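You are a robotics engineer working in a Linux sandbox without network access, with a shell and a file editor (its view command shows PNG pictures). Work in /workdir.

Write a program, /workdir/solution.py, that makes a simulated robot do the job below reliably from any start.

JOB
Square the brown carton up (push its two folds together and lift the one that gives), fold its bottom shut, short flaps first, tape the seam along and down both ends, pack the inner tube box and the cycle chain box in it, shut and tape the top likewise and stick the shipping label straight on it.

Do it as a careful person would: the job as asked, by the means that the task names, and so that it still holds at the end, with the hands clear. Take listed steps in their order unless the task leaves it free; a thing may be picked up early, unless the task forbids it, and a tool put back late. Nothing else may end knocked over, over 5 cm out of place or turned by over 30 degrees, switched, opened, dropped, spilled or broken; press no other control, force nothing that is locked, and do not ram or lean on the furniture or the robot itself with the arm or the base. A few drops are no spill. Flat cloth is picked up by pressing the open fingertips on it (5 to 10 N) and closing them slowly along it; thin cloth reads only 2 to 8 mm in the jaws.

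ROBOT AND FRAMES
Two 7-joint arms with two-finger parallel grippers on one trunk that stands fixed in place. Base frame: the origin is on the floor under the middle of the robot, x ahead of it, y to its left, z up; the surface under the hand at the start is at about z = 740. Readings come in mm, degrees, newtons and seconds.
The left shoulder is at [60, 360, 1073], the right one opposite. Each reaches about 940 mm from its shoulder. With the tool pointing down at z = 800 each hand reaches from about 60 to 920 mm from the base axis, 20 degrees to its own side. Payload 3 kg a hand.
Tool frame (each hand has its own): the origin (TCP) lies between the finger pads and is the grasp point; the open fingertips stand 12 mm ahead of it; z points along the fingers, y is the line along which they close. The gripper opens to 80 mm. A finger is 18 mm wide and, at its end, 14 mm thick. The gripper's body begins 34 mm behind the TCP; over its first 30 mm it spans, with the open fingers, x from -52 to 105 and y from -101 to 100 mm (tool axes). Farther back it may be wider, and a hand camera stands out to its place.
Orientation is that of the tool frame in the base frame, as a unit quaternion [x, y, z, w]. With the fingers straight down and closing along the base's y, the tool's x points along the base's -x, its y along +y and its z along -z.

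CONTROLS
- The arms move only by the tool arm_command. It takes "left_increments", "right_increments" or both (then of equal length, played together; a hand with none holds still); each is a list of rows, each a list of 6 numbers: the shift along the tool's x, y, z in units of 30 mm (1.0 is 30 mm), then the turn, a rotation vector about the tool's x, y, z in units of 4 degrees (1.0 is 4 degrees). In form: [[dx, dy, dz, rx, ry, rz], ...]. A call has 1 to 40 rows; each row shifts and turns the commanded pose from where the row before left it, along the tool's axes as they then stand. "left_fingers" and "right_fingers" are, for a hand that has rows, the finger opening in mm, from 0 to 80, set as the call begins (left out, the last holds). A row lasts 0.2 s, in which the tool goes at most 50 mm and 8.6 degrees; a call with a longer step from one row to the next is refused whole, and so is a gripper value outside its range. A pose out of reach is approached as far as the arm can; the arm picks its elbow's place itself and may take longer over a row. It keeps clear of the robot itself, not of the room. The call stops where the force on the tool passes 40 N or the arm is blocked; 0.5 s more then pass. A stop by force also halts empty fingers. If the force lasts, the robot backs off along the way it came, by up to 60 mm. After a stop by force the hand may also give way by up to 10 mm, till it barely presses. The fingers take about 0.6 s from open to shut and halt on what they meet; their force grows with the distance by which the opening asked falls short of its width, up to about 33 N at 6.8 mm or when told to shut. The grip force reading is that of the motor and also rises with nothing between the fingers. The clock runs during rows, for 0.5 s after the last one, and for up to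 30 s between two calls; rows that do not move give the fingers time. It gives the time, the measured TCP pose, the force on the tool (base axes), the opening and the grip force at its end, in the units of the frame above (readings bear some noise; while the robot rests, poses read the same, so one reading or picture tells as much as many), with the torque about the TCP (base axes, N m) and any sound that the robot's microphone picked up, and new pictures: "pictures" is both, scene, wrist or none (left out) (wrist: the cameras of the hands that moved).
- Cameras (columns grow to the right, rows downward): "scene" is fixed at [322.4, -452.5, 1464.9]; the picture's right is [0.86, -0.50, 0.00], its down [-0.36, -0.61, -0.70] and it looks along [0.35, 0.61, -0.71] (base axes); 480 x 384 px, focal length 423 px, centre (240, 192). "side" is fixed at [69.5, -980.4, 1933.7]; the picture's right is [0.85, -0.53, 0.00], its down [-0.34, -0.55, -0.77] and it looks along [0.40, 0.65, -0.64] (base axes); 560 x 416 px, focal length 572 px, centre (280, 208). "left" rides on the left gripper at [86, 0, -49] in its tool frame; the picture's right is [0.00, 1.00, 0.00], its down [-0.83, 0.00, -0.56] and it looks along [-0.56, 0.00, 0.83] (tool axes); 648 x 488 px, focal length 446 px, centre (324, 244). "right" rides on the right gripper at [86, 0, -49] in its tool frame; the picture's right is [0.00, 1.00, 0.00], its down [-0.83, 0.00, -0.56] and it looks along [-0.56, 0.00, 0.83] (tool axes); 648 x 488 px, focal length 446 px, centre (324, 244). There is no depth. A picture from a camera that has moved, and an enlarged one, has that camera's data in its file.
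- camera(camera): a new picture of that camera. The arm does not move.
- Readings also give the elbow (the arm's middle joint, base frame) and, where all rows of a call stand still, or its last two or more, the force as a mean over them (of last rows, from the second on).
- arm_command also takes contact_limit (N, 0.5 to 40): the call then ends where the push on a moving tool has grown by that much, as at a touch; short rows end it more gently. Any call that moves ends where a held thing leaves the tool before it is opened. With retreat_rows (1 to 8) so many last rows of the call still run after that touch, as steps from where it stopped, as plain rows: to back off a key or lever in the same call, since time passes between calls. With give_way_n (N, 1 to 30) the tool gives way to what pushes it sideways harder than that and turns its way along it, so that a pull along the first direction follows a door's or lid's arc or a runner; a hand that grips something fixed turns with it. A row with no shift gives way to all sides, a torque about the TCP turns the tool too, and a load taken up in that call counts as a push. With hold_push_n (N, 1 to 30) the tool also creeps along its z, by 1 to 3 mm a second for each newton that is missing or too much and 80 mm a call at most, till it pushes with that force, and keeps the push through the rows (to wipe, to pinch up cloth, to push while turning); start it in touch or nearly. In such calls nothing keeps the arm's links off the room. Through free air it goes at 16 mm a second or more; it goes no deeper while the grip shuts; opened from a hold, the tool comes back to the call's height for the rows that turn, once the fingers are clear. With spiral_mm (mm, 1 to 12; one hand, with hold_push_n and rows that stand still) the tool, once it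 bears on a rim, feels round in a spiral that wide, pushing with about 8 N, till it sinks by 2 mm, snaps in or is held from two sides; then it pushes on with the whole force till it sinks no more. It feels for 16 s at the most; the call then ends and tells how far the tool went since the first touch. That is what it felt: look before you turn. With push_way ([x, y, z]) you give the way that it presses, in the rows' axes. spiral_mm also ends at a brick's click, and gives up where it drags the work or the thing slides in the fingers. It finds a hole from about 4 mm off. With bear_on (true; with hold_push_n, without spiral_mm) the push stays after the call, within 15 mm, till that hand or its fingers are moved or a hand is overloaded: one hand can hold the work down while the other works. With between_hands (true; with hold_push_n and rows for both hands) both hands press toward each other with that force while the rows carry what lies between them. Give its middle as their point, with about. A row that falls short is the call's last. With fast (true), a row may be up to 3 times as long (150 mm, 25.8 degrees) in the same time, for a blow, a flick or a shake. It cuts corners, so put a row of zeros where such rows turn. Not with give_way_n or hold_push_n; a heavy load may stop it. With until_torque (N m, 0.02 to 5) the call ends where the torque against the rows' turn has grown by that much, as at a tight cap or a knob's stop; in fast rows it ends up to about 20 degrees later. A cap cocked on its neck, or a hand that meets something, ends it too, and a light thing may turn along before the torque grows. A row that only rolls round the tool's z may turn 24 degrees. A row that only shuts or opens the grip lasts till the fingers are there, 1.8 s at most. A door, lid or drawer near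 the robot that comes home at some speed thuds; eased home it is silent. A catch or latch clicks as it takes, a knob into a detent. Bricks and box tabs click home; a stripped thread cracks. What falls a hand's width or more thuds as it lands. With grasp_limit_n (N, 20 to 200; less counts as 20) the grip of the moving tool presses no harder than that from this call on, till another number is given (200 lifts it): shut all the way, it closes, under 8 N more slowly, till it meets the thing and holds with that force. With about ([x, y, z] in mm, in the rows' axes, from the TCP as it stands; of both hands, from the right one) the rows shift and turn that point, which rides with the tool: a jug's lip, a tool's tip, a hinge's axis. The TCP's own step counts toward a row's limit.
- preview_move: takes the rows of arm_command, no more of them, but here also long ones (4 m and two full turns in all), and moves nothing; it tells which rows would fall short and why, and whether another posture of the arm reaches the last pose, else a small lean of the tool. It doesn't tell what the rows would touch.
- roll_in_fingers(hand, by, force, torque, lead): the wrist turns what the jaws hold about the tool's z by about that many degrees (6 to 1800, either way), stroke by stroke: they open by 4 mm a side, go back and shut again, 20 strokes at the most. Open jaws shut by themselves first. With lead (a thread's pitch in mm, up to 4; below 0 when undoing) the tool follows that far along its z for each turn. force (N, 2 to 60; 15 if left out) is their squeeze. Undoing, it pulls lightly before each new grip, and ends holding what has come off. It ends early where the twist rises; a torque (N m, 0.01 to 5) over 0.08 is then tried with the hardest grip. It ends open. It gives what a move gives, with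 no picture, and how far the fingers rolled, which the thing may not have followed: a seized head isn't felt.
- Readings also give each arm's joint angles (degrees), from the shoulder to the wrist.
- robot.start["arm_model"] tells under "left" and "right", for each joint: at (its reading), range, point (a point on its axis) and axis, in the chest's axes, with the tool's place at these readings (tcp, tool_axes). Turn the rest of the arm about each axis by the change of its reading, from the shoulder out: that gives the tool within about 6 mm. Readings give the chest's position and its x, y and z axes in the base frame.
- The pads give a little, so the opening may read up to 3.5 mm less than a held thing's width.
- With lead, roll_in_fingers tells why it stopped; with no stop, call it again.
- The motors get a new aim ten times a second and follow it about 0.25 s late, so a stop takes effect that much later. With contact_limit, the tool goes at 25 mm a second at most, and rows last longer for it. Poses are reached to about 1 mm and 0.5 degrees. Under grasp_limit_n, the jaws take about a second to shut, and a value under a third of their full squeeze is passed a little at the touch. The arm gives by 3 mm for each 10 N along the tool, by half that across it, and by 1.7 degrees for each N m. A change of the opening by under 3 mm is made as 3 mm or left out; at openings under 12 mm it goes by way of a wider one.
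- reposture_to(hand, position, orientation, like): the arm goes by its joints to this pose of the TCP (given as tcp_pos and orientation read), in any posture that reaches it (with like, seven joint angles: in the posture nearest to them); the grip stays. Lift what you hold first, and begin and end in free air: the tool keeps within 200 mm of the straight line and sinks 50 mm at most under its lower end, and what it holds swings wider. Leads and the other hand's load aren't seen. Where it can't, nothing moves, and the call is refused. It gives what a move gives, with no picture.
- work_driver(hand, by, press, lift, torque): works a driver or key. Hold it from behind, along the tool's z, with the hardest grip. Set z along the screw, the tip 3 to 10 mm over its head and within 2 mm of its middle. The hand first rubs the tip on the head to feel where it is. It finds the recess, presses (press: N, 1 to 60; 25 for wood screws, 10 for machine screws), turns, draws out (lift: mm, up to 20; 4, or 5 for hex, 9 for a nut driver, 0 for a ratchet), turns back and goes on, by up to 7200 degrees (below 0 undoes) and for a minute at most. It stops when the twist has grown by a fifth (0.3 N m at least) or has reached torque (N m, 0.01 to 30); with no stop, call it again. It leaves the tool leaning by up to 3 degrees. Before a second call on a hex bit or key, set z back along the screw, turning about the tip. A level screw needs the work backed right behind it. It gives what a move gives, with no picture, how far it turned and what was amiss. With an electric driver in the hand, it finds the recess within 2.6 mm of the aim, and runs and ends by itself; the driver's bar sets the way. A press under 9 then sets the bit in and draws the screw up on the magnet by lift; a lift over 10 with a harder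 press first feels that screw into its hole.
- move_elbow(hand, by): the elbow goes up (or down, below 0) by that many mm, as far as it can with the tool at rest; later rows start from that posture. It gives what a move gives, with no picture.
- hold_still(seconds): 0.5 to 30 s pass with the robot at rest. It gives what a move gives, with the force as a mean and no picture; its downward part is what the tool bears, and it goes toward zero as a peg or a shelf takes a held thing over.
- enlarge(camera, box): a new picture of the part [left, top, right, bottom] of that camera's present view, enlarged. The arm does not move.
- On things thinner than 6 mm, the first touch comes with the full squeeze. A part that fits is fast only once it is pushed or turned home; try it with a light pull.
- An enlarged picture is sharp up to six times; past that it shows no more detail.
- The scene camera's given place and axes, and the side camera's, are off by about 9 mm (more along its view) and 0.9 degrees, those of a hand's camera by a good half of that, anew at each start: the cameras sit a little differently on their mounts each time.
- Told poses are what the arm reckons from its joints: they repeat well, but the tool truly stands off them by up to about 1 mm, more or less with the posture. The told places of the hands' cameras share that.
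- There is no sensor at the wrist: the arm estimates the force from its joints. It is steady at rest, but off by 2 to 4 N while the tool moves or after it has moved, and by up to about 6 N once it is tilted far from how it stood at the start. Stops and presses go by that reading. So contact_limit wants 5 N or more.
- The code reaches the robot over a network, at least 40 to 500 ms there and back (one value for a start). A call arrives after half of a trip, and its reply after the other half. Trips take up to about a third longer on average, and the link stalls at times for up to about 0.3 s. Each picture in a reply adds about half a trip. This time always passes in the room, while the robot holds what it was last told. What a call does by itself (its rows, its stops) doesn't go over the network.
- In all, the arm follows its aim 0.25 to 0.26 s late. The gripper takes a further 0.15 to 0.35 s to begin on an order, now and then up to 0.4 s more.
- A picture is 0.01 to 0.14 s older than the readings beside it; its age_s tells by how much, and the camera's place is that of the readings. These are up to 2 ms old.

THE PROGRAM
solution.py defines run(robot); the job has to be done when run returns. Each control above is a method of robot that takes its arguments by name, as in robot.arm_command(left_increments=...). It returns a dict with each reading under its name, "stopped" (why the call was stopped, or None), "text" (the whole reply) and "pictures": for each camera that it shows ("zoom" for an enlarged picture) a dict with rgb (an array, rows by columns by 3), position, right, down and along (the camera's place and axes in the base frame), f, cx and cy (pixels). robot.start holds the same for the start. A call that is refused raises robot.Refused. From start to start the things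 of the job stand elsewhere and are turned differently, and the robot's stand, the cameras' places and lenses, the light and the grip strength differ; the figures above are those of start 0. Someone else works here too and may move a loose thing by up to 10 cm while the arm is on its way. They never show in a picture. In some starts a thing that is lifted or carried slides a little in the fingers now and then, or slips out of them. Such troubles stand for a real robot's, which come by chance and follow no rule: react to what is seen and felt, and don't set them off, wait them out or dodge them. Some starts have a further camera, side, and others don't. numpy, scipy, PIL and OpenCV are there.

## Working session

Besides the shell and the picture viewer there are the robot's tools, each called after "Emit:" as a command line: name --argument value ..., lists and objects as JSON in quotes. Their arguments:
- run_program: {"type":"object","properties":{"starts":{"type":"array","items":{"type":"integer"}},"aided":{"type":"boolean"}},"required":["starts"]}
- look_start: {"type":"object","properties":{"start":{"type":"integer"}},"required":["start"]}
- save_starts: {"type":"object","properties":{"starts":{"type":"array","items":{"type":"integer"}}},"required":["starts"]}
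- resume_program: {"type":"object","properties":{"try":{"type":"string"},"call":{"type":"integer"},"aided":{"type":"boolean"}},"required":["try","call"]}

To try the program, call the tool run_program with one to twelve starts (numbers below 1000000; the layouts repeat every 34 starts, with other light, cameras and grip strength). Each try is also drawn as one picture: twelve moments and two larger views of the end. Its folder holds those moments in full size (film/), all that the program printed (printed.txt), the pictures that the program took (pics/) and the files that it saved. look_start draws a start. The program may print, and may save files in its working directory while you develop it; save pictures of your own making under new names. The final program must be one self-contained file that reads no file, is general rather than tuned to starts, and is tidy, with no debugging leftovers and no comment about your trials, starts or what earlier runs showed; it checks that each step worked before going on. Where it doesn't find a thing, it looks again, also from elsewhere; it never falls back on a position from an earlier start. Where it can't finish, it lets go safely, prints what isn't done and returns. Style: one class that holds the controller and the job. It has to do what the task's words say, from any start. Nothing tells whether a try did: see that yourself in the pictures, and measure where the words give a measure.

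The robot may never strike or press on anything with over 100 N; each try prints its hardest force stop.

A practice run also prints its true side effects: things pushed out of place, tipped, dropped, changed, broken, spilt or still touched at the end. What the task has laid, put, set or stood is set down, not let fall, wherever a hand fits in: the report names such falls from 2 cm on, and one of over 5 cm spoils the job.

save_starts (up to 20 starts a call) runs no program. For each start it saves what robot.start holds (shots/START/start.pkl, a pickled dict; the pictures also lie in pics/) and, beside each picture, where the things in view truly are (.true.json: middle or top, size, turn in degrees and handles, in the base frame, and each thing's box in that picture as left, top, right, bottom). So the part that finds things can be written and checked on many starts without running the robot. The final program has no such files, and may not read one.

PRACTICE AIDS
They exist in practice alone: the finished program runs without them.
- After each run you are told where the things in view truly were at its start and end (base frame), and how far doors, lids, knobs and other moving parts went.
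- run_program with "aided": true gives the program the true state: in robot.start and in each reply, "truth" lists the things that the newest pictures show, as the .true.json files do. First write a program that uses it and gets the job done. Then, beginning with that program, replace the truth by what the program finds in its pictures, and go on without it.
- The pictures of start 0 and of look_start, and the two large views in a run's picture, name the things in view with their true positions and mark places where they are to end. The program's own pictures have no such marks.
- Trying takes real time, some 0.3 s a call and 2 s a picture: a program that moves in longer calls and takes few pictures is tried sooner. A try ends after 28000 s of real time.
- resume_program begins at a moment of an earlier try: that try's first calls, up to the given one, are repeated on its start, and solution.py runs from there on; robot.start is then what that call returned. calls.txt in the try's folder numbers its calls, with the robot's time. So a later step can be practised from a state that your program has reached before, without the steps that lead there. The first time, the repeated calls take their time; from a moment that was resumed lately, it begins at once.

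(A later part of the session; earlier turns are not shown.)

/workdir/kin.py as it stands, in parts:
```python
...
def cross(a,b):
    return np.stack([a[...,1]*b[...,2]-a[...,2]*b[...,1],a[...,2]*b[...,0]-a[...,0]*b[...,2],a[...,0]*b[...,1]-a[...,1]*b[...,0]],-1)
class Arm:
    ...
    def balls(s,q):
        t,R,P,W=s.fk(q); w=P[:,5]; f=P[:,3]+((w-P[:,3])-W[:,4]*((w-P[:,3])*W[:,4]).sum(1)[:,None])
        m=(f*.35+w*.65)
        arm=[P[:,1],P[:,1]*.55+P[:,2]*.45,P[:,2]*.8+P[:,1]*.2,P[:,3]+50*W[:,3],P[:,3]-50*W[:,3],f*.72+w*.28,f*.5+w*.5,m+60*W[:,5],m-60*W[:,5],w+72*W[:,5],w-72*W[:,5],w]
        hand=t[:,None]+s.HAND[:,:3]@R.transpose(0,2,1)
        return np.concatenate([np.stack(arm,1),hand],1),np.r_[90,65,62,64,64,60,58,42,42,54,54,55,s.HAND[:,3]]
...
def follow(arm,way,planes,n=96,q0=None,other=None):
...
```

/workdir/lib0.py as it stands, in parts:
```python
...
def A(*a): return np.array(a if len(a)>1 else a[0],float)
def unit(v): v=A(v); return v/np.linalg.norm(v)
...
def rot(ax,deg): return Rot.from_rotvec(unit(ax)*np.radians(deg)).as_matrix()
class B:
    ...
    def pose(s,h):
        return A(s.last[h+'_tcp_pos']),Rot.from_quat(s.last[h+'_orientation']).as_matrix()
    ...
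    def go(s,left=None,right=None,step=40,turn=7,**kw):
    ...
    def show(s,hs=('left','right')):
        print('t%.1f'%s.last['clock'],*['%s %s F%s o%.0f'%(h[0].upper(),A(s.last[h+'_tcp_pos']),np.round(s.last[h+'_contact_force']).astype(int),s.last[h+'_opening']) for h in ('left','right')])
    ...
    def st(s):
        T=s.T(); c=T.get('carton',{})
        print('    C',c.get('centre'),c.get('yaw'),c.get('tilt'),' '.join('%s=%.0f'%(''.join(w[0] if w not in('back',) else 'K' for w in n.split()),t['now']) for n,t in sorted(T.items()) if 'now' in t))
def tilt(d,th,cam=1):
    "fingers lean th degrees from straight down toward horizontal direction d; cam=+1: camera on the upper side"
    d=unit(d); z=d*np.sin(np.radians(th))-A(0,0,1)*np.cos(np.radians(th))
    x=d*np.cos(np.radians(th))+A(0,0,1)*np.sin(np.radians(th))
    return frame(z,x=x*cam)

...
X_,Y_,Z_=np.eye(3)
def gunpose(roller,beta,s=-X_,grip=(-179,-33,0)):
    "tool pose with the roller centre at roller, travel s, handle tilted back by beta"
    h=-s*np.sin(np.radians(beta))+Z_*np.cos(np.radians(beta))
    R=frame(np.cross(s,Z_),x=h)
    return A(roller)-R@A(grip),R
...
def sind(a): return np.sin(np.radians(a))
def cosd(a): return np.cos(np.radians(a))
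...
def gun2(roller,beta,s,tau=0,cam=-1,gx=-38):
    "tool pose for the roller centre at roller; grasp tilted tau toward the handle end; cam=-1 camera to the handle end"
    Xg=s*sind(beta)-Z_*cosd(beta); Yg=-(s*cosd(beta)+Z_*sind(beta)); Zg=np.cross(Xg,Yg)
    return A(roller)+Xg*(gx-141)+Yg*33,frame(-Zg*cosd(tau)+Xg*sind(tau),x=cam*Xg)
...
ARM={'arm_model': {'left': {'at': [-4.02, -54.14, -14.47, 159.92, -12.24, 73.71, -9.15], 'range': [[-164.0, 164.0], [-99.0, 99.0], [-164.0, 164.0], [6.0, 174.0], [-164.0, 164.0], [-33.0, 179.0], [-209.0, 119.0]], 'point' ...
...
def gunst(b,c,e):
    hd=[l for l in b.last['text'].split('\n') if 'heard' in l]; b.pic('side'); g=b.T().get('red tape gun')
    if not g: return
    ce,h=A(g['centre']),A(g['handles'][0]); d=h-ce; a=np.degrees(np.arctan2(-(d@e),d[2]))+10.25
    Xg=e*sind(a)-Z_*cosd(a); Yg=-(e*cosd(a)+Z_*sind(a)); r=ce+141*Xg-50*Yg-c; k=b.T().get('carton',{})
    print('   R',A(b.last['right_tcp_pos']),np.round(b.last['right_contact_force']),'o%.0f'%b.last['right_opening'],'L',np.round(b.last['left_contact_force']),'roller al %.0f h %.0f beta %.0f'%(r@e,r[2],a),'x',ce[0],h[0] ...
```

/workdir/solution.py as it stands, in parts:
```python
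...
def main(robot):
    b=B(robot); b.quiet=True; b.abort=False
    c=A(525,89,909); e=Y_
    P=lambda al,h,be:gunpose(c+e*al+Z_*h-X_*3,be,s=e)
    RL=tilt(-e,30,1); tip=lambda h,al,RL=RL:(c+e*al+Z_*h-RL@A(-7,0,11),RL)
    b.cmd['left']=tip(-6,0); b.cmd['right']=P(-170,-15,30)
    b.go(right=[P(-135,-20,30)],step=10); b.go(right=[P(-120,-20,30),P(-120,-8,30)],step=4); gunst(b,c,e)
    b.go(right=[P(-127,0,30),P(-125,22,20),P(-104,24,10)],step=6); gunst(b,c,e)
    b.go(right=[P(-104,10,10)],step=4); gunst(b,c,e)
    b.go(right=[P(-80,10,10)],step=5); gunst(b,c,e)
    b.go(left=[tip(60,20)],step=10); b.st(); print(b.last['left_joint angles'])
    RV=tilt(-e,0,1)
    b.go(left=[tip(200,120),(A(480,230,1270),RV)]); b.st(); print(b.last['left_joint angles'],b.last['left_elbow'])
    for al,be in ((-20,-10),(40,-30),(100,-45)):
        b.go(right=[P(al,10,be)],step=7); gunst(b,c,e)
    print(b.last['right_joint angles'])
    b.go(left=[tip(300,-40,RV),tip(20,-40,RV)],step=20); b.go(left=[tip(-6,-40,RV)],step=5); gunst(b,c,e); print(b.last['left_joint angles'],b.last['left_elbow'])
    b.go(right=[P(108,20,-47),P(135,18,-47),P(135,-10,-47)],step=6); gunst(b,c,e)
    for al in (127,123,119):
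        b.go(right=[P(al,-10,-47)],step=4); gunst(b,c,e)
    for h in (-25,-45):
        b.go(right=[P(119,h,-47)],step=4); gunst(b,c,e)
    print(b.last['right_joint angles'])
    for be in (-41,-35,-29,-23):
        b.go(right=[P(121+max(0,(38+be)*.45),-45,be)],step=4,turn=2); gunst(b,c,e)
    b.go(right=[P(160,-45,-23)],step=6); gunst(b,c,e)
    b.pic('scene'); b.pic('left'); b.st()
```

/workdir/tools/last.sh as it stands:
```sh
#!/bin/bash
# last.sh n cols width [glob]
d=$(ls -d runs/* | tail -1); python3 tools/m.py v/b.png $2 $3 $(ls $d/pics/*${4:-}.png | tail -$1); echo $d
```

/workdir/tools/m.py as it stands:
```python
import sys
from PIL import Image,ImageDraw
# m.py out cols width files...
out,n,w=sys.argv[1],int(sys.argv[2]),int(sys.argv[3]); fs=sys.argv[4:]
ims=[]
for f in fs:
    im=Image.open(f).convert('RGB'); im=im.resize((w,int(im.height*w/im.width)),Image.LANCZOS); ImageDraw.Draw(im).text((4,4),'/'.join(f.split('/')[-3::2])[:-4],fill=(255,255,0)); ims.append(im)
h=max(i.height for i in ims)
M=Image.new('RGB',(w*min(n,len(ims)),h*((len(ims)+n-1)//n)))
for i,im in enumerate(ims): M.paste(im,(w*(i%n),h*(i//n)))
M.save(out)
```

View /workdir/v/b.png

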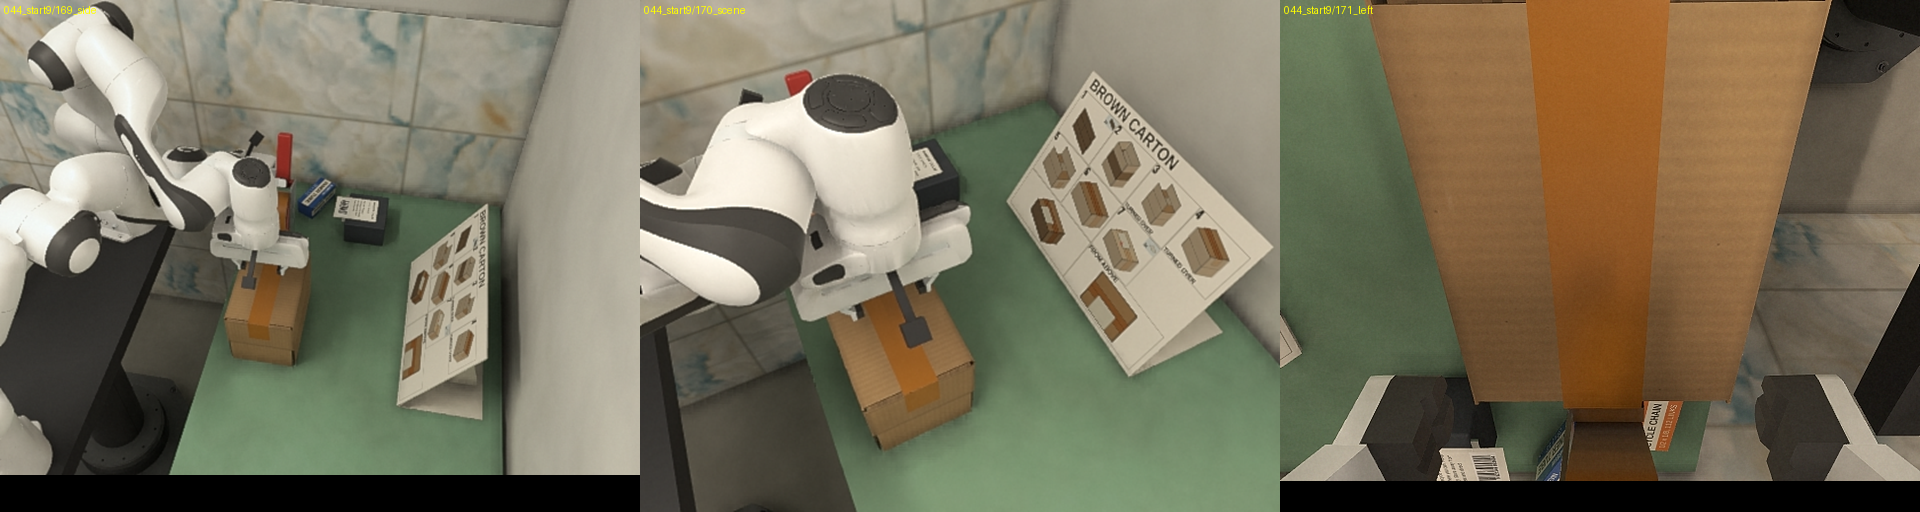

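```bash
cd /workdir
cat > tools/cross.py <<'E'
exec(open('kin.py').read()); exec(open('lib0.py').read())
L=Arm(ARM,'left'); R=Arm(ARM,'right')
def clr(ql,qr):
    a,ra=L.balls(np.atleast_2d(ql)); b,rb=R.balls(np.atleast_2d(qr))
    d=np.linalg.norm(a[0][:,None]-b[0][None],axis=-1)-ra[:,None]-rb[None]; i=np.unravel_index(d.argmin(),d.shape); return d.min(),i
print(clr([-87.6,-10,120.4,119,10.1,56.5,117.7],[62.3,40,6,83.3,-106.3,72.9,-100.6]))
print(clr([-123.2,-88.9,29.8,117,92.3,132.4,118.8],[50.8,2.1,1.7,134.2,-118.9,65.1,-36.1]))
pl=[(A(0,0,1,740),15),(A(0,-1,0,-525),20)]
for cx,cy,cz in ((525,89,909),(525,0,909),(590,60,909),(590,0,909),(525,60,835),(590,60,835)):
    c=A(cx,cy,cz); e=Y_
    P=lambda al,h,be:gunpose(c+e*al+Z_*h,be,s=e)
    way=[P(-220,130,30),P(-160,-50,30),P(-125,-50,30),P(-125,0,30),P(-104,20,10),P(-80,12,10),P(100,12,-45),P(135,20,-47),P(125,-50,-47),P(135,-50,-25)]
    sc,Q,info=follow(R,way,pl,n=200); print(c,'R',sc[0],info[0],Q[0,0],Q[0,-1])
    bb,rb=R.balls(Q[0,-9::2]); ob=(bb.reshape(-1,3),np.tile(rb,len(bb)))
    res=[]
    for al in (-80,-40,0,40):
      for xo in (0,55):
        for d,th in ((X_,0),(-X_,20),(-X_,35),(Y_,20),(X_,20),(unit(Y_-X_),25),(unit(-Y_-X_),25)):
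          for ro in (0,90,180,270):
            Rr=tilt(d,th,1)@rot(Z_,ro); p=c+e*al+X_*xo-Rr[:,2]*12
            s,q,i=follow(L,[(p,Rr),(p+Z_*60,Rr)],pl,n=24,other=ob)
            res.append((s[0],al,xo,tuple(d.round(1)),th,ro,i[0],q[0,0]))
    res.sort(key=lambda r:-r[0])
    for r in res[:4]: print('   ',*r)
E
python3 tools/cross.py
```

```text
(np.float64(-1.4650647911623906), (np.int64(6), np.int64(8)))
(np.float64(-4.918583285332062), (np.int64(3), np.int64(10)))
[525.  89. 909.] R 13.959836532975402 [14.  98.3 10.2  0. ] [  25.   -33.8   -8.7  154.7 -149.5   36.7   -0.4] [  53.9   40.7   15.3   88.7 -112.9   76.9  -76.2]
    10.717445548588794 0 55 (np.float64(-1.0), np.float64(-0.0), np.float64(-0.0)) 20 180 [60.2 32.2  3.5  0. ] [  -4.1   31.6   33.3  101.1   -8.    70.1 -148.2]
    10.653232742901915 0 55 (np.float64(-1.0), np.float64(-0.0), np.float64(-0.0)) 20 0 [63.4 32.   3.4  0. ] [ -4.6  31.8  34.  101.1  -8.4  70.1  32.1]
    10.506072932395009 0 55 (np.float64(-1.0), np.float64(-0.0), np.float64(-0.0)) 20 90 [63.4 31.5  3.4  0. ] [ -5.7  32.2  35.3 101.1  -9.2  70.2 -57.4]
    10.354891074549164 0 0 (np.float64(-0.7), np.float64(0.7), np.float64(0.0)) 25 180 [36.6 31.1  2.9  0. ] [ -17.3   39.1   57.9  104.9  -34.    83.  -170.1]
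[525.   0. 909.] R -104.49941360136661 [  0.  187.3   9.8  22.9] [  35.1  -42.6  -33.3  156.1 -164.    33.1   -5.5] [  69.4   27.7   -8.6  107.7 -108.4   67.8  -65.3]
    7.338222197085789 40 55 (np.float64(-1.0), np.float64(-0.0), np.float64(-0.0)) 20 0 [57.5 22.   3.4  0. ] [ 6.5 33.7 26.5 95.3 -4.3 71.3 33.2]
    7.3339385795397805 40 55 (np.float64(-1.0), np.float64(-0.0), np.float64(-0.0)) 20 90 [57.5 22.   3.4  0. ] [  3.2  34.7  30.5  95.3  -6.8  71.5 -55.2]
    7.2618405549859135 40 0 (np.float64(-0.7), np.float64(0.7), np.float64(0.0)) 25 180 [37.4 21.8  3.   0. ] [  -5.7   39.7   50.4   98.2  -29.9   83.8 -169.7]
    7.060917036783432 40 55 (np.float64(-1.0), np.float64(-0.0), np.float64(-0.0)) 20 180 [57.6 21.2  3.5  0. ] [  11.2   32.5   20.8   95.4   -1.    71.2 -148.9]
[590.  60. 909.] R 4.575712951029061 [  4.6 127.3  10.3   0. ] [  36.8  -24.5  -25.8  145.2 -158.4   37.2    1.8] [  62.7   40.9   -5.2   86.2 -107.6   63.6  -73. ]
    2.4170407728970766 40 55 (np.float64(-1.0), np.float64(-0.0), np.float64(-0.0)) 20 90 [46.5  7.3  3.3  0. ] [ -4.2  42.2  34.1  84.6 -13.8  77.8 -58.7]
    2.208014304692336 40 55 (np.float64(-1.0), np.float64(-0.0), np.float64(-0.0)) 20 0 [46.5  6.6  3.3  0. ] [ -3.2  41.8  32.7  84.6 -12.8  77.7  30.8]
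    1.6775913061435925 40 55 (np.float64(-1.0), np.float64(-0.0), np.float64(-0.0)) 20 180 [46.6  5.   3.4  0. ] [  -0.    40.5   28.4   84.8   -9.8   77.2 -151. ]
    1.0135644941526891 40 55 (np.float64(-1.0), np.float64(-0.0), np.float64(-0.0)) 20 270 [1.  4.3 3.4 0. ] [  1.9  39.9  25.7  84.8  -8.1  77.  118. ]
[590.   0. 909.] R -178.53973724014344 [  0.  187.3  19.1  37.7] [  58.2  -39.7  -54.4  146.5 -164.    37.6  -14.5] [ 91.3  41.7 -44.7  98.3 -96.7  46.7 -62.7]
    -1.8348246990044241 40 55 (np.float64(-1.0), np.float64(-0.0), np.float64(-0.0)) 20 90 [37.7 -5.5  3.3  0. ] [  2.1  47.4  34.5  76.2 -14.7  80.6 -54.3]
    -1.8921010295297502 40 55 (np.float64(-1.0), np.float64(-0.0), np.float64(-0.0)) 20 0 [37.7 -5.7  3.3  0. ] [  2.   47.4  34.6  76.2 -14.8  80.6  35.8]
    -1.938516803719897 40 55 (np.float64(-1.0), np.float64(-0.0), np.float64(-0.0)) 20 180 [37.9 -5.8  3.4  0. ] [   5.6   45.7   29.    76.4  -10.6   80.  -146.4]
    -2.1164800903136745 0 0 (np.float64(-1.0), np.float64(-0.0), np.float64(-0.0)) 20 180 [48.5 -6.3  3.2  0. ] [  -2.5   45.3   44.3   86.4  -18.6   76.2 -136.1]
[525.  60. 835.] R 3.480972678343335 [  3.5 127.3  10.2   0. ] [  33.8  -29.4  -21.8  161.4 -160.5   48.1    5.9] [  64.3   43.1    0.4   93.2 -109.1   72.9  -65.9]
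    16.403628192986826 0 55 (np.float64(-1.0), np.float64(-0.0), np.float64(-0.0)) 20 0 [57.1 49.2  2.9  0. ] [ -2.4  41.9  34.5  98.7 -14.4  64.2  36.8]
    16.120070372732684 0 55 (np.float64(-1.0), np.float64(-0.0), np.float64(-0.0)) 20 90 [56.4 48.4  2.9  0. ] [ -3.8  42.6  36.3  98.6 -15.8  64.4 -52.3]
    15.087995622647853 0 55 (np.float64(-1.0), np.float64(-0.0), np.float64(-0.0)) 20 180 [54.8 45.3  2.9  0. ] [  -6.7   44.2   39.9   98.4  -19.    65.1 -140.4]
    13.836077156726853 0 55 (np.float64(0.0), np.float64(1.0), np.float64(0.0)) 20 0 [59.1 41.5  3.   0. ] [  1.5  39.9  37.5 103.4 -44.5  64.8 -28.2]
[590.  60. 835.] R 0.35103569559888115 [  0.4 127.3  11.    0. ] [  49.6  -19.5  -38.7  150.4 -163.6   48.8    6.7] [  73.    50.   -19.3   83.6 -101.2   59.   -66. ]
    8.09093828883106 40 55 (np.float64(-1.0), np.float64(-0.0), np.float64(-0.0)) 20 90 [50.2 24.3  2.9  0. ] [  1.5  46.4  26.1  85.9 -11.5  70.2 -61. ]
    8.075389786775029 40 55 (np.float64(-1.0), np.float64(-0.0), np.float64(-0.0)) 20 0 [50.2 24.2  2.9  0. ] [  0.8  46.7  27.   85.9 -12.2  70.3  29.4]
    7.587871084909106 40 0 (np.float64(-0.7), np.float64(0.7), np.float64(0.0)) 25 180 [35.6 22.8  2.5  0. ] [ -11.8   53.2   51.5   91.9  -43.2   83.5 -171.9]
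    6.4742112972194645 40 55 (np.float64(-1.0), np.float64(-0.0), np.float64(-0.0)) 20 180 [48.  19.4  2.7  0. ] [  -7.9   51.    38.9   85.4  -22.3   72.3 -145.1]
```

```bash
cd /workdir; cat tools/lay.py; cat tools/reach.py
```

```text
import json,glob,pickle,numpy as np,cv2
def things(s):
    T={}
    for f in glob.glob(f'shots/{s}/pics/*.true.json'):
        t=json.load(open(f))
        for x in (t if isinstance(t,list) else t.get('things',t)): T[x['name']]=x
    return T
def R2(a): a=np.radians(a); return np.array([[np.cos(a),-np.sin(a)],[np.sin(a),np.cos(a)]])
def table(s):
    g=things(s)['red tape gun']; a=g['yaw']-5; o=np.array(g['centre'][:2])-R2(a)@[227,-758]
    return o,a
if __name__=='__main__':
    W=330;H=400;k=.235
    M=np.full((H*5,W*7,3),255,np.uint8)
    for s in range(34):
        T=things(s); im=M[H*(s//7):H*(s//7+1),W*(s%7):W*(s%7+1)]
        try:o,a=table(s)
        except KeyError: print(s,'no gun'); continue
        def tf(p): return R2(-a)@(np.array(p[:2])-o)
        def px(p): return (int(20-p[1]*k*1.2),int(20+(700-p[0])*k*1.2))
        def poly(P,c,f=False):
            P=np.array([px(p) for p in P])
            cv2.fillPoly(im,[P],c) if f else cv2.polylines(im,[P],True,c,1)
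        def rect(c,yaw,x0,x1,y0,y1,col): poly([tf(np.array(c[:2])+R2(yaw)@q) for q in ((x0,y0),(x1,y0),(x1,y1),(x0,y1))],col,True)
        poly([(0,0),(685,0),(685,-1100),(0,-1100)],(0,120,0)); poly([(475,-300),(440,-720),(640,-720),(660,-300)],(150,150,150),True)
        for n,col in (('brown carton',(60,120,180)),('inner tube box',(200,0,0)),('cycle chain box',(0,140,255)),('shipping label',(0,0,0)),('red tape gun',(0,0,220))):
            if n not in T: print(s,'no',n); continue
            t=T[n]; w,h=t['size'][:2]
            if n=='brown carton':
                rect(t['centre'],t['yaw'],-110,260,-120,120,col); rect(t['centre'],t['yaw'],-110,-80,-120,-80,(0,0,0))
            elif n=='shipping label': rect(t['centre'],t['yaw'],-59,59,-27,93,(90,90,90)); rect(t['centre'],t['yaw'],-38,38,-57,57,(200,200,200))
            else: rect(t['centre'],t['yaw'],-w/2,w/2,-h/2,h/2,col)
        for y in (360,-360): cv2.circle(im,px(tf((60,y))),5,(0,0,0),-1)
        cv2.line(im,px(tf((60,360))),px(tf((60,-360))),(0,0,0))
        cv2.putText(im,f'{s} {tf((0,0)).round()} {-a:.0f}',(5,12),0,.45,(0,0,0))
    cv2.imwrite('v/lay.png',cv2.resize(M,None,fx=.75,fy=.75,interpolation=cv2.INTER_AREA))
import pickle,sys,time
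sys.path.insert(0,'.')
exec(open('lib0.py').read())
from kin import *
s=pickle.load(open('shots/9/start.pkl','rb')); L,R=Arm(s,'left'),Arm(s,'right')
planes=[(A(0,-1,0,-575),99),(A(0,0,1,740),15)]
def gunway(c,e,b0=60,b1=-60):
    P=lambda al,h,be:gunpose(c+e*al+Z_*h,be,s=e)
    return [P(-160,-50,b0),P(-125,-50,b0),P(-125,0,b0),P(-112,12,20),P(-60,12,10),P(90,12,0),P(125,0,b1),P(125,-55,b1),P(125,-55,-30)]
if __name__=='__main__':
  for cx in (480,550,620):
    for ang in (0,15,30,45,60,75,90):
        e=rot(Z_,ang)@Y_; t=time.time(); out=[]
        for z in (909,835):
            sc,Q,info=follow(R,gunway(A(cx,50,z),e),planes); out+=['%4.0f'%sc[0],info[0],np.round(Q[0,0]).astype(int)]
        print(cx,ang,*out)
  print(time.time()-t)
```

View /workdir/v/lay.png

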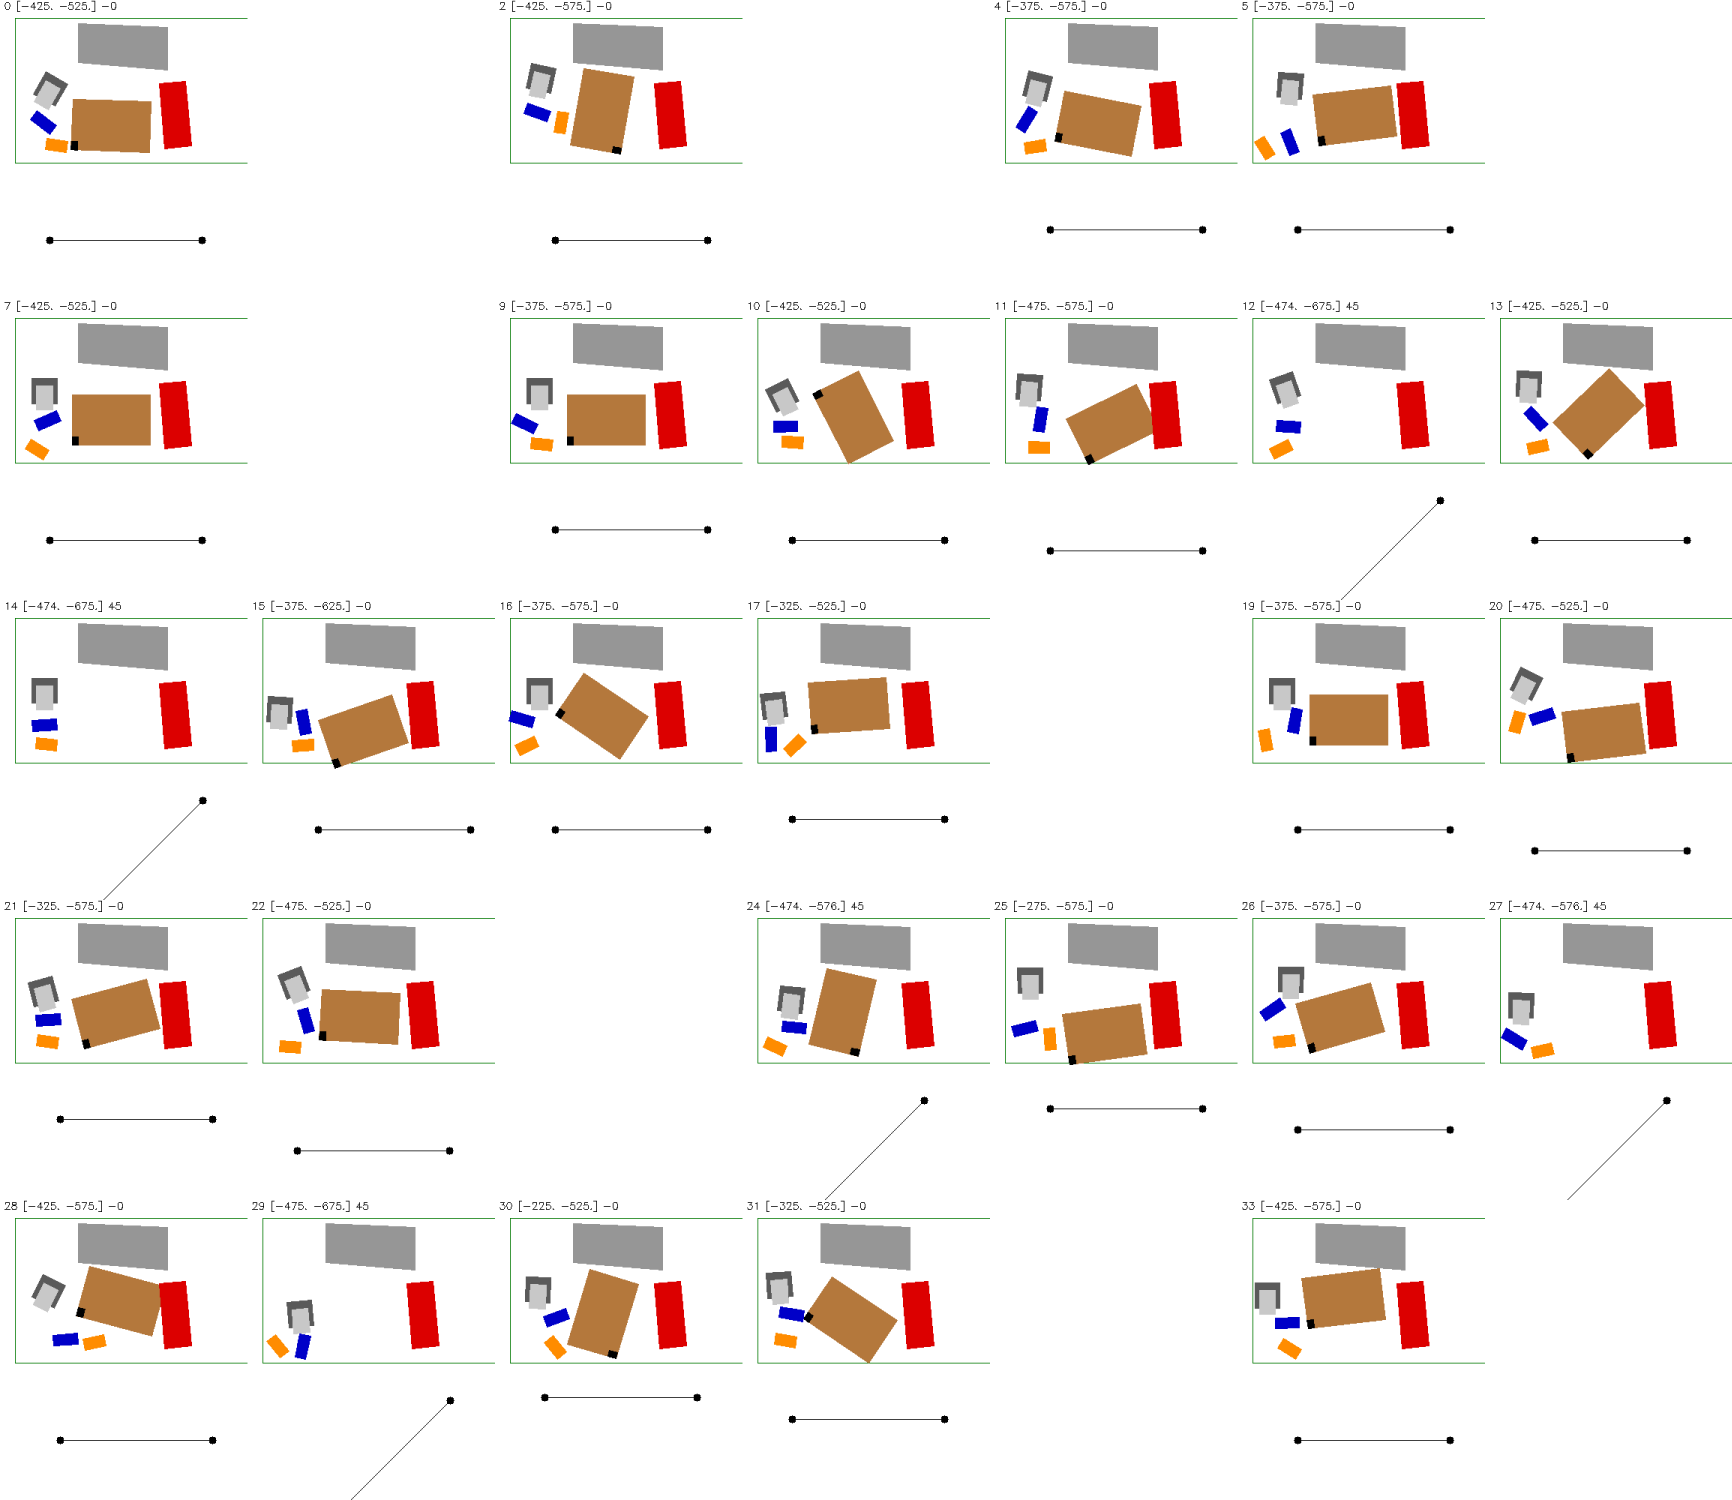

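```bash
cd /workdir; nproc; cat > tools/seamx.py <<'E'
exec(open('kin.py').read()); exec(open('lib0.py').read())
from multiprocessing import Pool
L=Arm(ARM,'left'); R=Arm(ARM,'right')
pl=[(A(0,0,1,740),15)]
def f(a):
    cx,cy,ps=a; out=[]
    for cz in (909,835):
        c=A(cx,cy,cz); e=rot(Z_,ps)@Y_
        P=lambda al,h,be:gunpose(c+e*al+Z_*h,be,s=e)
        way=[P(-150,60,15),P(-150,-45,15),P(-125,-45,15),P(-125,0,15),P(-104,20,5),P(-80,12,5),P(100,12,-45),P(135,20,-47),P(125,-45,-47),P(135,-45,-25),P(150,60,-25)]
        sc,Q,info=follow(R,way,pl,n=100); out.append(sc[0])
    return min(out)
if __name__=='__main__':
  with Pool() as p:
    for ps in (70,90,105,120):
        ys=(-300,-200,-120,-50,20,90); print('psi',ps,ys)
        for cx in (360,420,480,545,600):
            print('  ',cx,np.round(p.map(f,[(cx,cy,ps) for cy in ys])).astype(int))
E
OMP_NUM_THREADS=1 python3 tools/seamx.py
```

```text
2
psi 70 (-300, -200, -120, -50, 20, 90)
   360 [-1080 -1580 -1367  -693  -498  -450]
   420 [-1016 -1285  -863  -478  -628  -668]
   480 [-1116 -1003  -227  -117  -309  -437]
   545 [-973 -181    5    8    0 -162]
   600 [-93   6  13  17   8   2]
psi 90 (-300, -200, -120, -50, 20, 90)
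   360 [ -252  -971 -1401 -1252  -198   -61]
   420 [  -27 -1010 -1142  -565     2    10]
   480 [    7  -567 -1010  -113     8    17]
   545 [  11  -38 -116    6   16   20]
   600 [ 13   8   8  13   8 -99]
psi 105 (-300, -200, -120, -50, 20, 90)
   360 [    6  -213 -1114 -1039  -687     3]
   420 [  12    2 -249 -887 -322    9]
   480 [  18   11    1 -117    2   14]
   545 [ 19  18  11   9   1 -99]
   600 [-99 -99 -99 -99 -99 -99]
psi 120 (-300, -200, -120, -50, 20, 90)
   360 [  17    7    0  -57 -407 -118]
   420 [21 16 12  6  3  6]
   480 [ 22  21  16  17  10 -99]
   545 [ -8  -9 -99 -99 -99 -99]
   600 [-99 -99 -99 -99 -99 -99]
```

```bash
cd /workdir; cat > tools/seamx.py <<'E'
exec(open('kin.py').read()); exec(open('lib0.py').read())
from multiprocessing import Pool
import sys
L=Arm(ARM,'left'); R=Arm(ARM,'right')
pl=[(A(0,0,1,740),15)]
def f(a):
    cx,cy,ps,tau,cam=a; out=[]
    for cz in (909,835):
        c=A(cx,cy,cz); e=rot(Z_,ps)@Y_
        P=lambda al,h,be:gun2(c+e*al+Z_*h,be,e,tau,cam)
        way=[P(-150,60,15),P(-150,-45,15),P(-125,-45,15),P(-125,0,15),P(-104,20,5),P(-80,12,5),P(100,12,-45),P(135,20,-47),P(125,-45,-47),P(135,-45,-25),P(150,60,-25)]
        sc,Q,info=follow(R,way,pl,n=80); out.append(sc[0])
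    return max(-99,min(out))
if __name__=='__main__':
  with Pool() as p:
   for tau,cam in ((28,1),(0,1)):
    for ps in (0,25,45,65,90):
        ys=(-280,-100,0,90); print('tau',tau,'psi',ps,ys,end=' ')
        for cx in (420,500,580):
            print('  ',cx,np.round(p.map(f,[(cx,cy,ps,tau,cam) for cy in ys])).astype(int),end='')
        print()
E
OMP_NUM_THREADS=1 python3 tools/seamx.py
```

```text
tau 28 psi 0 (-280, -100, 0, 90)    420 [-99 -99   0   2]   500 [  6   1   2 -99]   580 [  3   9   1 -99]
tau 28 psi 25 (-280, -100, 0, 90)    420 [-51  -8  11   8]   500 [ 7  6 15 10]   580 [11 12 19 14]
tau 28 psi 45 (-280, -100, 0, 90)    420 [-99   7  14  16]   500 [-99  15  18  17]   580 [-99   7  10  13]
tau 28 psi 65 (-280, -100, 0, 90)    420 [-99 -99   7   6]   500 [-99 -99 -99  -4]   580 [-99 -99 -18   2]
tau 28 psi 90 (-280, -100, 0, 90)    420 [-99 -99 -99 -99]   500 [-99 -99 -11 -99]   580 [-99 -11 -11 -99]
tau 0 psi 0 (-280, -100, 0, 90)    420 [-99 -99 -99 -90]   500 [-99 -99 -99 -99]   580 [-99 -99 -99 -99]
tau 0 psi 25 (-280, -100, 0, 90)    420 [-99 -99 -99 -99]   500 [-99 -99 -99 -99]   580 [-99 -99 -99 -99]
tau 0 psi 45 (-280, -100, 0, 90)    420 [-99 -99 -99 -99]   500 [-99 -99 -99 -99]   580 [-99 -99 -99 -99]
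tau 0 psi 65 (-280, -100, 0, 90)    420 [-99 -99 -99 -99]   500 [-99 -99 -99 -99]   580 [-99 -99 -99 -99]
tau 0 psi 90 (-280, -100, 0, 90)    420 [-99 -99 -99 -15]   500 [-99 -99 -41   1]   580 [8 1 3 6]
```

```bash
cd /workdir; cat > tools/cross.py <<'E'
exec(open('kin.py').read()); exec(open('lib0.py').read())
from multiprocessing import Pool
L=Arm(ARM,'left'); R=Arm(ARM,'right')
pl=[(A(0,0,1,740),15),(A(0,-1,0,-525),20)]
def gunballs(r,be,s):
    Xg=s*sind(be)-Z_*cosd(be); Yg=-(s*cosd(be)+Z_*sind(be))
    return np.array([r+Xg*(x-141)+Yg*(y+50) for x,y in ((141,-50),(95,-25),(35,9),(-60,-17),(-100,-17),(-140,-17))]),A(32,36,60,22,22,22)
def f(a):
    cx,cy,cz,ps,tau,cam=a
    c=A(cx,cy,cz); e=rot(Z_,ps)@Y_; n=np.cross(e,Z_)
    P=lambda al,h,be:gun2(c+e*al+Z_*h,be,e,tau,cam)
    way=[P(-150,60,15),P(-150,-45,15),P(-125,-45,15),P(-125,0,15),P(-104,20,5),P(-80,12,5),P(100,12,-45),P(135,20,-47),P(125,-45,-47),P(135,-45,-25)]
    sc,Q,info=follow(R,way,pl,n=80)
    if sc[0]<0: return a,round(sc[0])
    bb,rb=R.balls(Q[0,-9::3]); g=[gunballs(c+e*al+Z_*h,be,e) for al,h,be in ((100,12,-45),(125,-45,-47),(135,-45,-25))]
    ob=(np.vstack([bb.reshape(-1,3)]+[x[0] for x in g]),np.concatenate([np.tile(rb,len(bb))]+[x[1] for x in g]))
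    res=[]
    for al in (-40,20,70):
      for xo in (55,):
        for az,th in ((0,0),(180,20),(180,35),(90,20),(135,25),(225,25),(270,25)):
          for ro in (0,):
            Rr=tilt(rot(Z_,az)@n,th,1)@rot(Z_,ro); p=c+e*al+n*xo-Rr[:,2]*12
            s,q,i=follow(L,[(p,Rr),(p+Z_*60,Rr)],pl,n=24,other=ob)
            res.append((round(s[0]),al,az,th,i[0][:2].round()))
    res.sort(key=lambda r:-r[0])
    return a,round(sc[0]),info[0].round(),Q[0,0].round(),res[0]
if __name__=='__main__':
  with Pool() as p:
    for r in p.map(f,[(cx,cy,909,ps,tau,cam) for ps,tau,cam in ((25,28,1),(40,28,1),(90,0,-1)) for cx,cy in ((480,60),(530,0),(600,0),(600,80),(570,-270))]): print(*r)
E
OMP_NUM_THREADS=1 python3 tools/cross.py
```

```text
(480, 60, 909, 25, 28, 1) 17 [ 24. 168.  13.   0.] [ -79.   64.  103.  138. -117.   29.   80.] (2, 20, 180, 35, array([63.,  6.]))
(530, 0, 909, 25, 28, 1) 19 [ 22. 228.  11.   0.] [ -81.   68.   99.  133. -110.   26.   65.] (4, 20, 180, 35, array([57., 11.]))
(600, 0, 909, 25, 28, 1) 20 [ 29. 228.  10.   0.] [ -71.   59.   89.  119. -103.   16.   62.] (1, 20, 180, 35, array([34.,  3.]))
(600, 80, 909, 25, 28, 1) 21 [ 26. 148.   9.   0.] [ -59.   49.   84.  114. -109.   14.   78.] (-2, 20, 180, 20, array([56., -7.]))
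(570, -270, 909, 25, 28, 1) 15 [ 21. 179.  15.   0.] [-84.  -4.  64. 124.  86.  48. -94.] (-8, 70, 180, 20, array([ 11., -25.]))
(480, 60, 909, 40, 28, 1) 18 [ 29. 226.  12.   0.] [-67.  58.  91. 126. -95.  12.  51.] (16, -40, 135, 25, array([63., 48.]))
(530, 0, 909, 40, 28, 1) 19 [ 29. 227.  11.   0.] [-69.  68.  91. 122. -81.  16.  29.] (15, -40, 135, 25, array([39., 45.]))
(600, 0, 909, 40, 28, 1) 17 [ 29. 237.  13.   0.] [-60.  68.  87. 110. -70.  17.  17.] (14, -40, 180, 35, array([31., 43.]))
(600, 80, 909, 40, 28, 1) 16 [ 32. 206.  14.   0.] [-48.  62.  81. 104. -75.  13.  29.] (13, -40, 180, 35, array([41., 38.]))
(570, -270, 909, 40, 28, 1) 7 [  7. 193.  18.   0.] [ 47.  27. -77. 110.  95.  78. -94.] (-2, 20, 180, 20, array([-2., -7.]))
(480, 60, 909, 90, 0, -1) 13 [ 13. 220.  12.   0.] [-23.  51.  64.  89.  63.  44.  77.] (16, -40, 135, 25, array([50., 48.]))
(530, 0, 909, 90, 0, -1) 11 [ 11. 218.  10.   0.] [-23.  53.  59.  80.  58.  53.  82.] (16, -40, 135, 25, array([54., 48.]))
(600, 0, 909, 90, 0, -1) 17 [ 17. 194.  13.   0.] [-10.  66.  55.  52.  46.  60.  94.] (16, -40, 135, 25, array([55., 48.]))
(600, 80, 909, 90, 0, -1) -9711
(570, -270, 909, 90, 0, -1) 10 [ 10. 209.  10.   0.] [ 19.  56. -52.  69. 123. 120.  86.] (14, -40, 180, 35, array([19., 43.]))
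```

```bash
cd /workdir
grep -n "" runs/044_start9/calls.txt | sed -n 105,114p
cat > exp.py <<'E'
def main(robot):
    b=B(robot); b.quiet=True; b.abort=False
    c=A(523,89,909); e=Y_
    P=lambda al,h,be:gunpose(c+e*al+Z_*h-X_*1,be,s=e)
    b.cmd['right']=P(100,10,-45); b.show()
    RV=tilt(-X_,20,1); tip=lambda h:(c+X_*55+Z_*h-RV[:,2]*12,RV)
    b.go(left=[(A(620,230,1270),None)])
    b.last=robot.reposture_to(hand='left',position=list(tip(230)[0]),orientation=list(Rot.from_matrix(RV).as_quat()),like=[-4.6,15,25,95,-8,75,32]); b.cmd['left']=b.pose('left'); b.show()
    b.go(left=[tip(20)],step=20,left_fingers=70); b.go(left=[tip(-6)],step=5); gunst(b,c,e); print(b.last['left_joint angles'],b.last['left_elbow'])
    b.go(right=[P(108,20,-47),P(135,18,-47),P(135,-10,-47)],step=6); gunst(b,c,e)
    for al in (127,124,121,119):
        b.go(right=[P(al,-10,-47)],step=4); gunst(b,c,e)
    for h in (-25,-45):
        b.go(right=[P(119,h,-47)],step=4); gunst(b,c,e)
    for be in (-41,-35,-29,-23,-17):
        b.go(right=[P(119+max(0,(38+be)*.35),-45,be)],step=4,turn=2); gunst(b,c,e)
    b.go(right=[P(160,-45,-17)],step=6); gunst(b,c,e)
    b.pic('scene'); b.pic('left'); b.st()
E
cat kin.py lib0.py exp.py > solution.py
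```

```text
105:105 234.6 s arm_command
106:106 234.9 s camera
107:107 238.8 s arm_command
108:108 239.1 s camera
109:109 244.2 s arm_command
110:110 246.5 s arm_command
111:111 246.8 s camera
112:112 251.1 s arm_command
113:113 251.5 s camera
114:114 252.9 s arm_command
```

Emit:
resume_program --try "044_start9" --call 108 --aided true

```text
start 9: the program ran to its end; ended at 280 s after 33 calls; force stops 0; side effects: spares carton back bottom is still touched; spares gun is still touched; picture: runs/045_start9/film.png
truly, at the start (base frame, mm): brown carton middle [578.0, 195.0, 742.0], turned -90.0 degrees; inner tube box middle [561.0, 505.0, 764.0], turned -116.0 degrees; brown carton inside top [538.0, 195.0, 818.0], turned -90.0 degrees; cycle chain box middle [463.0, 425.0, 756.0], turned -95.0 degrees; shipping label middle [683.0, 435.0, 815.0], turned -90.0 degrees; brown carton back bottom flap middle [494.0, 45.0, 751.0], turned to 0.0 degrees (shut 90.0, open 0.0); brown carton back wall middle [578.0, 45.0, 751.0], turned to 178.0 degrees (shut 90.0, open 0.0); brown carton front bottom flap middle [494.0, 195.0, 742.0], turned to 0.0 degrees (shut 90.0, open 0.0); brown carton left bottom flap middle [498.0, 230.0, 748.0], turned to 0.0 degrees (shut 90.0, open 0.0); brown carton left wall middle [578.0, 230.0, 748.0], turned to 2.0 degrees (shut 90.0, open 0.0); brown carton back top flap middle [662.0, 45.0, 751.0], turned to 0.0 degrees (shut 90.0, open 0.0); brown carton front top flap middle [662.0, 195.0, 742.0], turned to 0.0 degrees (shut 90.0, open 0.0); red tape gun middle [602.0, -183.0, 769.0], turned 5.0 degrees; brown carton left top flap middle [658.0, 230.0, 748.0], turned to 0.0 degrees (shut 90.0,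 open 0.0)
truly, at the end (base frame, mm): brown carton middle [448.0, 88.0, 861.0], turned -90.0 degrees; inner tube box middle [561.0, 505.0, 764.0], turned -116.0 degrees; brown carton inside top [525.0, 89.0, 901.0], turned -90.0 degrees; cycle chain box middle [463.0, 425.0, 756.0], turned -95.0 degrees; shipping label middle [683.0, 435.0, 815.0], turned -90.0 degrees; brown carton back bottom flap middle [564.0, 89.0, 907.0], turned to 90.3 degrees (shut 90.0, open 0.0); brown carton back wall middle [602.0, 89.0, 861.0], turned to 90.2 degrees (shut 90.0, open 0.0); red tape gun middle [519.0, 242.0, 1011.0], turned -90.0 degrees; brown carton right bottom flap middle [526.0, 15.0, 903.0], turned to 90.0 degrees (shut 90.0, open 0.0); brown carton front bottom flap middle [487.0, 89.0, 907.0], turned to 90.2 degrees (shut 90.0, open 0.0); brown carton right wall middle [526.0, -23.0, 861.0], turned to 89.8 degrees (shut 90.0, open 0.0); brown carton back top flap middle [600.0, 89.0, 778.0], turned to 2.5 degrees (shut 90.0, open 0.0); brown carton right top flap middle [526.0, -23.0, 782.0], turned to 0.0 degrees (shut 90.0, open 0.0); carton leaflet middle [947.0, 120.0, 873.0], turned -90.0 degrees; label feeder middle [709.0, 435.0, 777.0], turned -90.0 degrees
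truly, parts that move: brown carton back bottom flap turns from 90 (shut) to 0 (open) degrees: 0 at the start, 0 to 90.3 on the way, 90.3 at the end; brown carton back wall turns from 90 (shut) to 0 (open) degrees: 178 at the start, 90.2 to 178 on the way, 90.2 at the end; brown carton front bottom flap turns from 90 (shut) to 0 (open) degrees: 0 at the start, 0 to 90.3 on the way, 90.2 at the end; brown carton left bottom flap turns from 90 (shut) to 0 (open) degrees: 0 at the start, 0 to 0 on the way, 0 at the end; brown carton left wall turns from 90 (shut) to 0 (open) degrees: 2 at the start, 2 to 2 on the way, 2 at the end; brown carton back top flap turns from 90 (shut) to 0 (open) degrees: 0 at the start, 0 to 2.6 on the way, 2.5 at the end; brown carton front top flap turns from 90 (shut) to 0 (open) degrees: 0 at the start, 0 to 0 on the way, 0 at the end; brown carton left top flap turns from 90 (shut) to 0 (open) degrees: 0 at the start, 0 to 0 on the way, 0 at the end
t239.1 L [ 477.2  227.5 1263.2] F[ 0 -1  1] o70 R [ 518.4  292.9 1072. ] F[ 0  4 -3] o22
t244.4 L [ 581.2   88.5 1150.3] F[1 2 1] o70 R [ 518.2  293.1 1071.7] F[ 0  4 -2] o22
   R [ 518.3  292.9 1071.7] [ 1.  4. -3.] o22 L [-1.  1. 20.] roller al 97 h 12 beta -46 x 519.0 519.0 90 C [448.0, 89.0, 861.0] []
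[13.5, 27.6, 13.1, 101.2, 2.6, 69.4, 24.7] [267.1, 291.0, 1316.0]
   R [ 518.4  333.4 1046.7] [-1.  4. -7.] o22 L [-0.  1. 20.] roller al 133 h -10 beta -47 x 519.0 519.0 90 C [448.0, 89.0, 861.0] []
   R [ 517.8  325.3 1047.1] [-2.  3. -8.] o22 L [-0.  1. 20.] roller al 125 h -10 beta -47 x 519.0 519.0 90 C [448.0, 89.0, 861.0] []
   R [ 517.1  323.2 1046.4] [-1.  7. -9.] o22 L [ 0.  1. 20.] roller al 125 h -12 beta -46 x 518.0 518.0 90 C [448.0, 89.0, 861.0] []
   R [ 517.4  321.1 1046.1] [-1.  9. -8.] o22 L [-0.  1. 20.] roller al 127 h -15 beta -45 x 518.0 518.0 90 C [448.0, 89.0, 861.0] ['heard: rip']
   R [ 517.4  319.7 1047.1] [-2.  9. -8.] o22 L [ 0.  1. 20.] roller al 126 h -14 beta -45 x 518.0 518.0 90 C [448.0, 89.0, 861.0] []
   R [ 517.5  318.6 1031.9] [-2.  8. -8.] o22 L [ 0.  0. 20.] roller al 126 h -31 beta -45 x 518.0 518.0 90 C [448.0, 89.0, 861.0] ['heard: rip']
   R [ 517.2  319.  1011.5] [-2.  8. -8.] o22 L [ 0.  0. 20.] roller al 126 h -51 beta -45 x 518.0 518.0 90 C [448.0, 89.0, 861.0] ['heard: rip']
   R [ 516.5  303.1 1022.7] [ -0.  11. -10.] o22 L [ 0.  0. 20.] roller al 125 h -49 beta -39 x 517.0 517.0 90 C [448.0, 89.0, 861.0] ['heard: snap']
   R [ 517.   287.9 1031.9] [-1.  8. -8.] o22 L [ 0.  0. 20.] roller al 129 h -49 beta -32 x 518.0 518.0 90 C [448.0, 89.0, 861.0] []
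   R [ 516.7  271.3 1038.9] [-0. 11. -9.] o22 L [-0.  0. 20.] roller al 133 h -49 beta -26 x 518.0 518.0 90 C [448.0, 88.0, 861.0] []
   R [ 516.7  256.5 1045.6] [-2. 10. -7.] o22 L [-0. -0. 20.] roller al 136 h -47 beta -20 x 518.0 517.0 90 C [448.0, 88.0, 861.0] []
   R [ 516.6  239.6 1050.7] [ 0. 12. -2.] o22 L [-0.  0. 20.] roller al 139 h -44 beta -14 x 517.0 517.0 90 C [448.0, 88.0, 861.0] []
   R [ 517.9  270.6 1045.7] [-3.  3. -9.] o22 L [-0.  0. 20.] roller al 164 h -48 beta -16 x 519.0 519.0 90 C [448.0, 88.0, 861.0] []
    C [448.0, 88.0, 861.0] -90.0 90 Kbf=90 Ktf=2 Kw=90 fbf=90 rbf=90 rtf=0 rw=90
```

```bash
cd /workdir; head -6 runs/045_start9/printed.txt | cut -c1-230; bash tools/last.sh 3 3 640
```

```text
t239.1 L [ 477.2  227.5 1263.2] F[ 0 -1  1] o70 R [ 518.4  292.9 1072. ] F[ 0  4 -3] o22
t244.4 L [ 581.2   88.5 1150.3] F[1 2 1] o70 R [ 518.2  293.1 1071.7] F[ 0  4 -2] o22
   R [ 518.3  292.9 1071.7] [ 1.  4. -3.] o22 L [-1.  1. 20.] roller al 97 h 12 beta -46 x 519.0 519.0 90 C [448.0, 89.0, 861.0] []
[13.5, 27.6, 13.1, 101.2, 2.6, 69.4, 24.7] [267.1, 291.0, 1316.0]
   R [ 518.4  333.4 1046.7] [-1.  4. -7.] o22 L [-0.  1. 20.] roller al 133 h -10 beta -47 x 519.0 519.0 90 C [448.0, 89.0, 861.0] []
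   R [ 517.8  325.3 1047.1] [-2.  3. -8.] o22 L [-0.  1. 20.] roller al 125 h -10 beta -47 x 519.0 519.0 90 C [448.0, 89.0, 861.0] []
runs/045_start9
```

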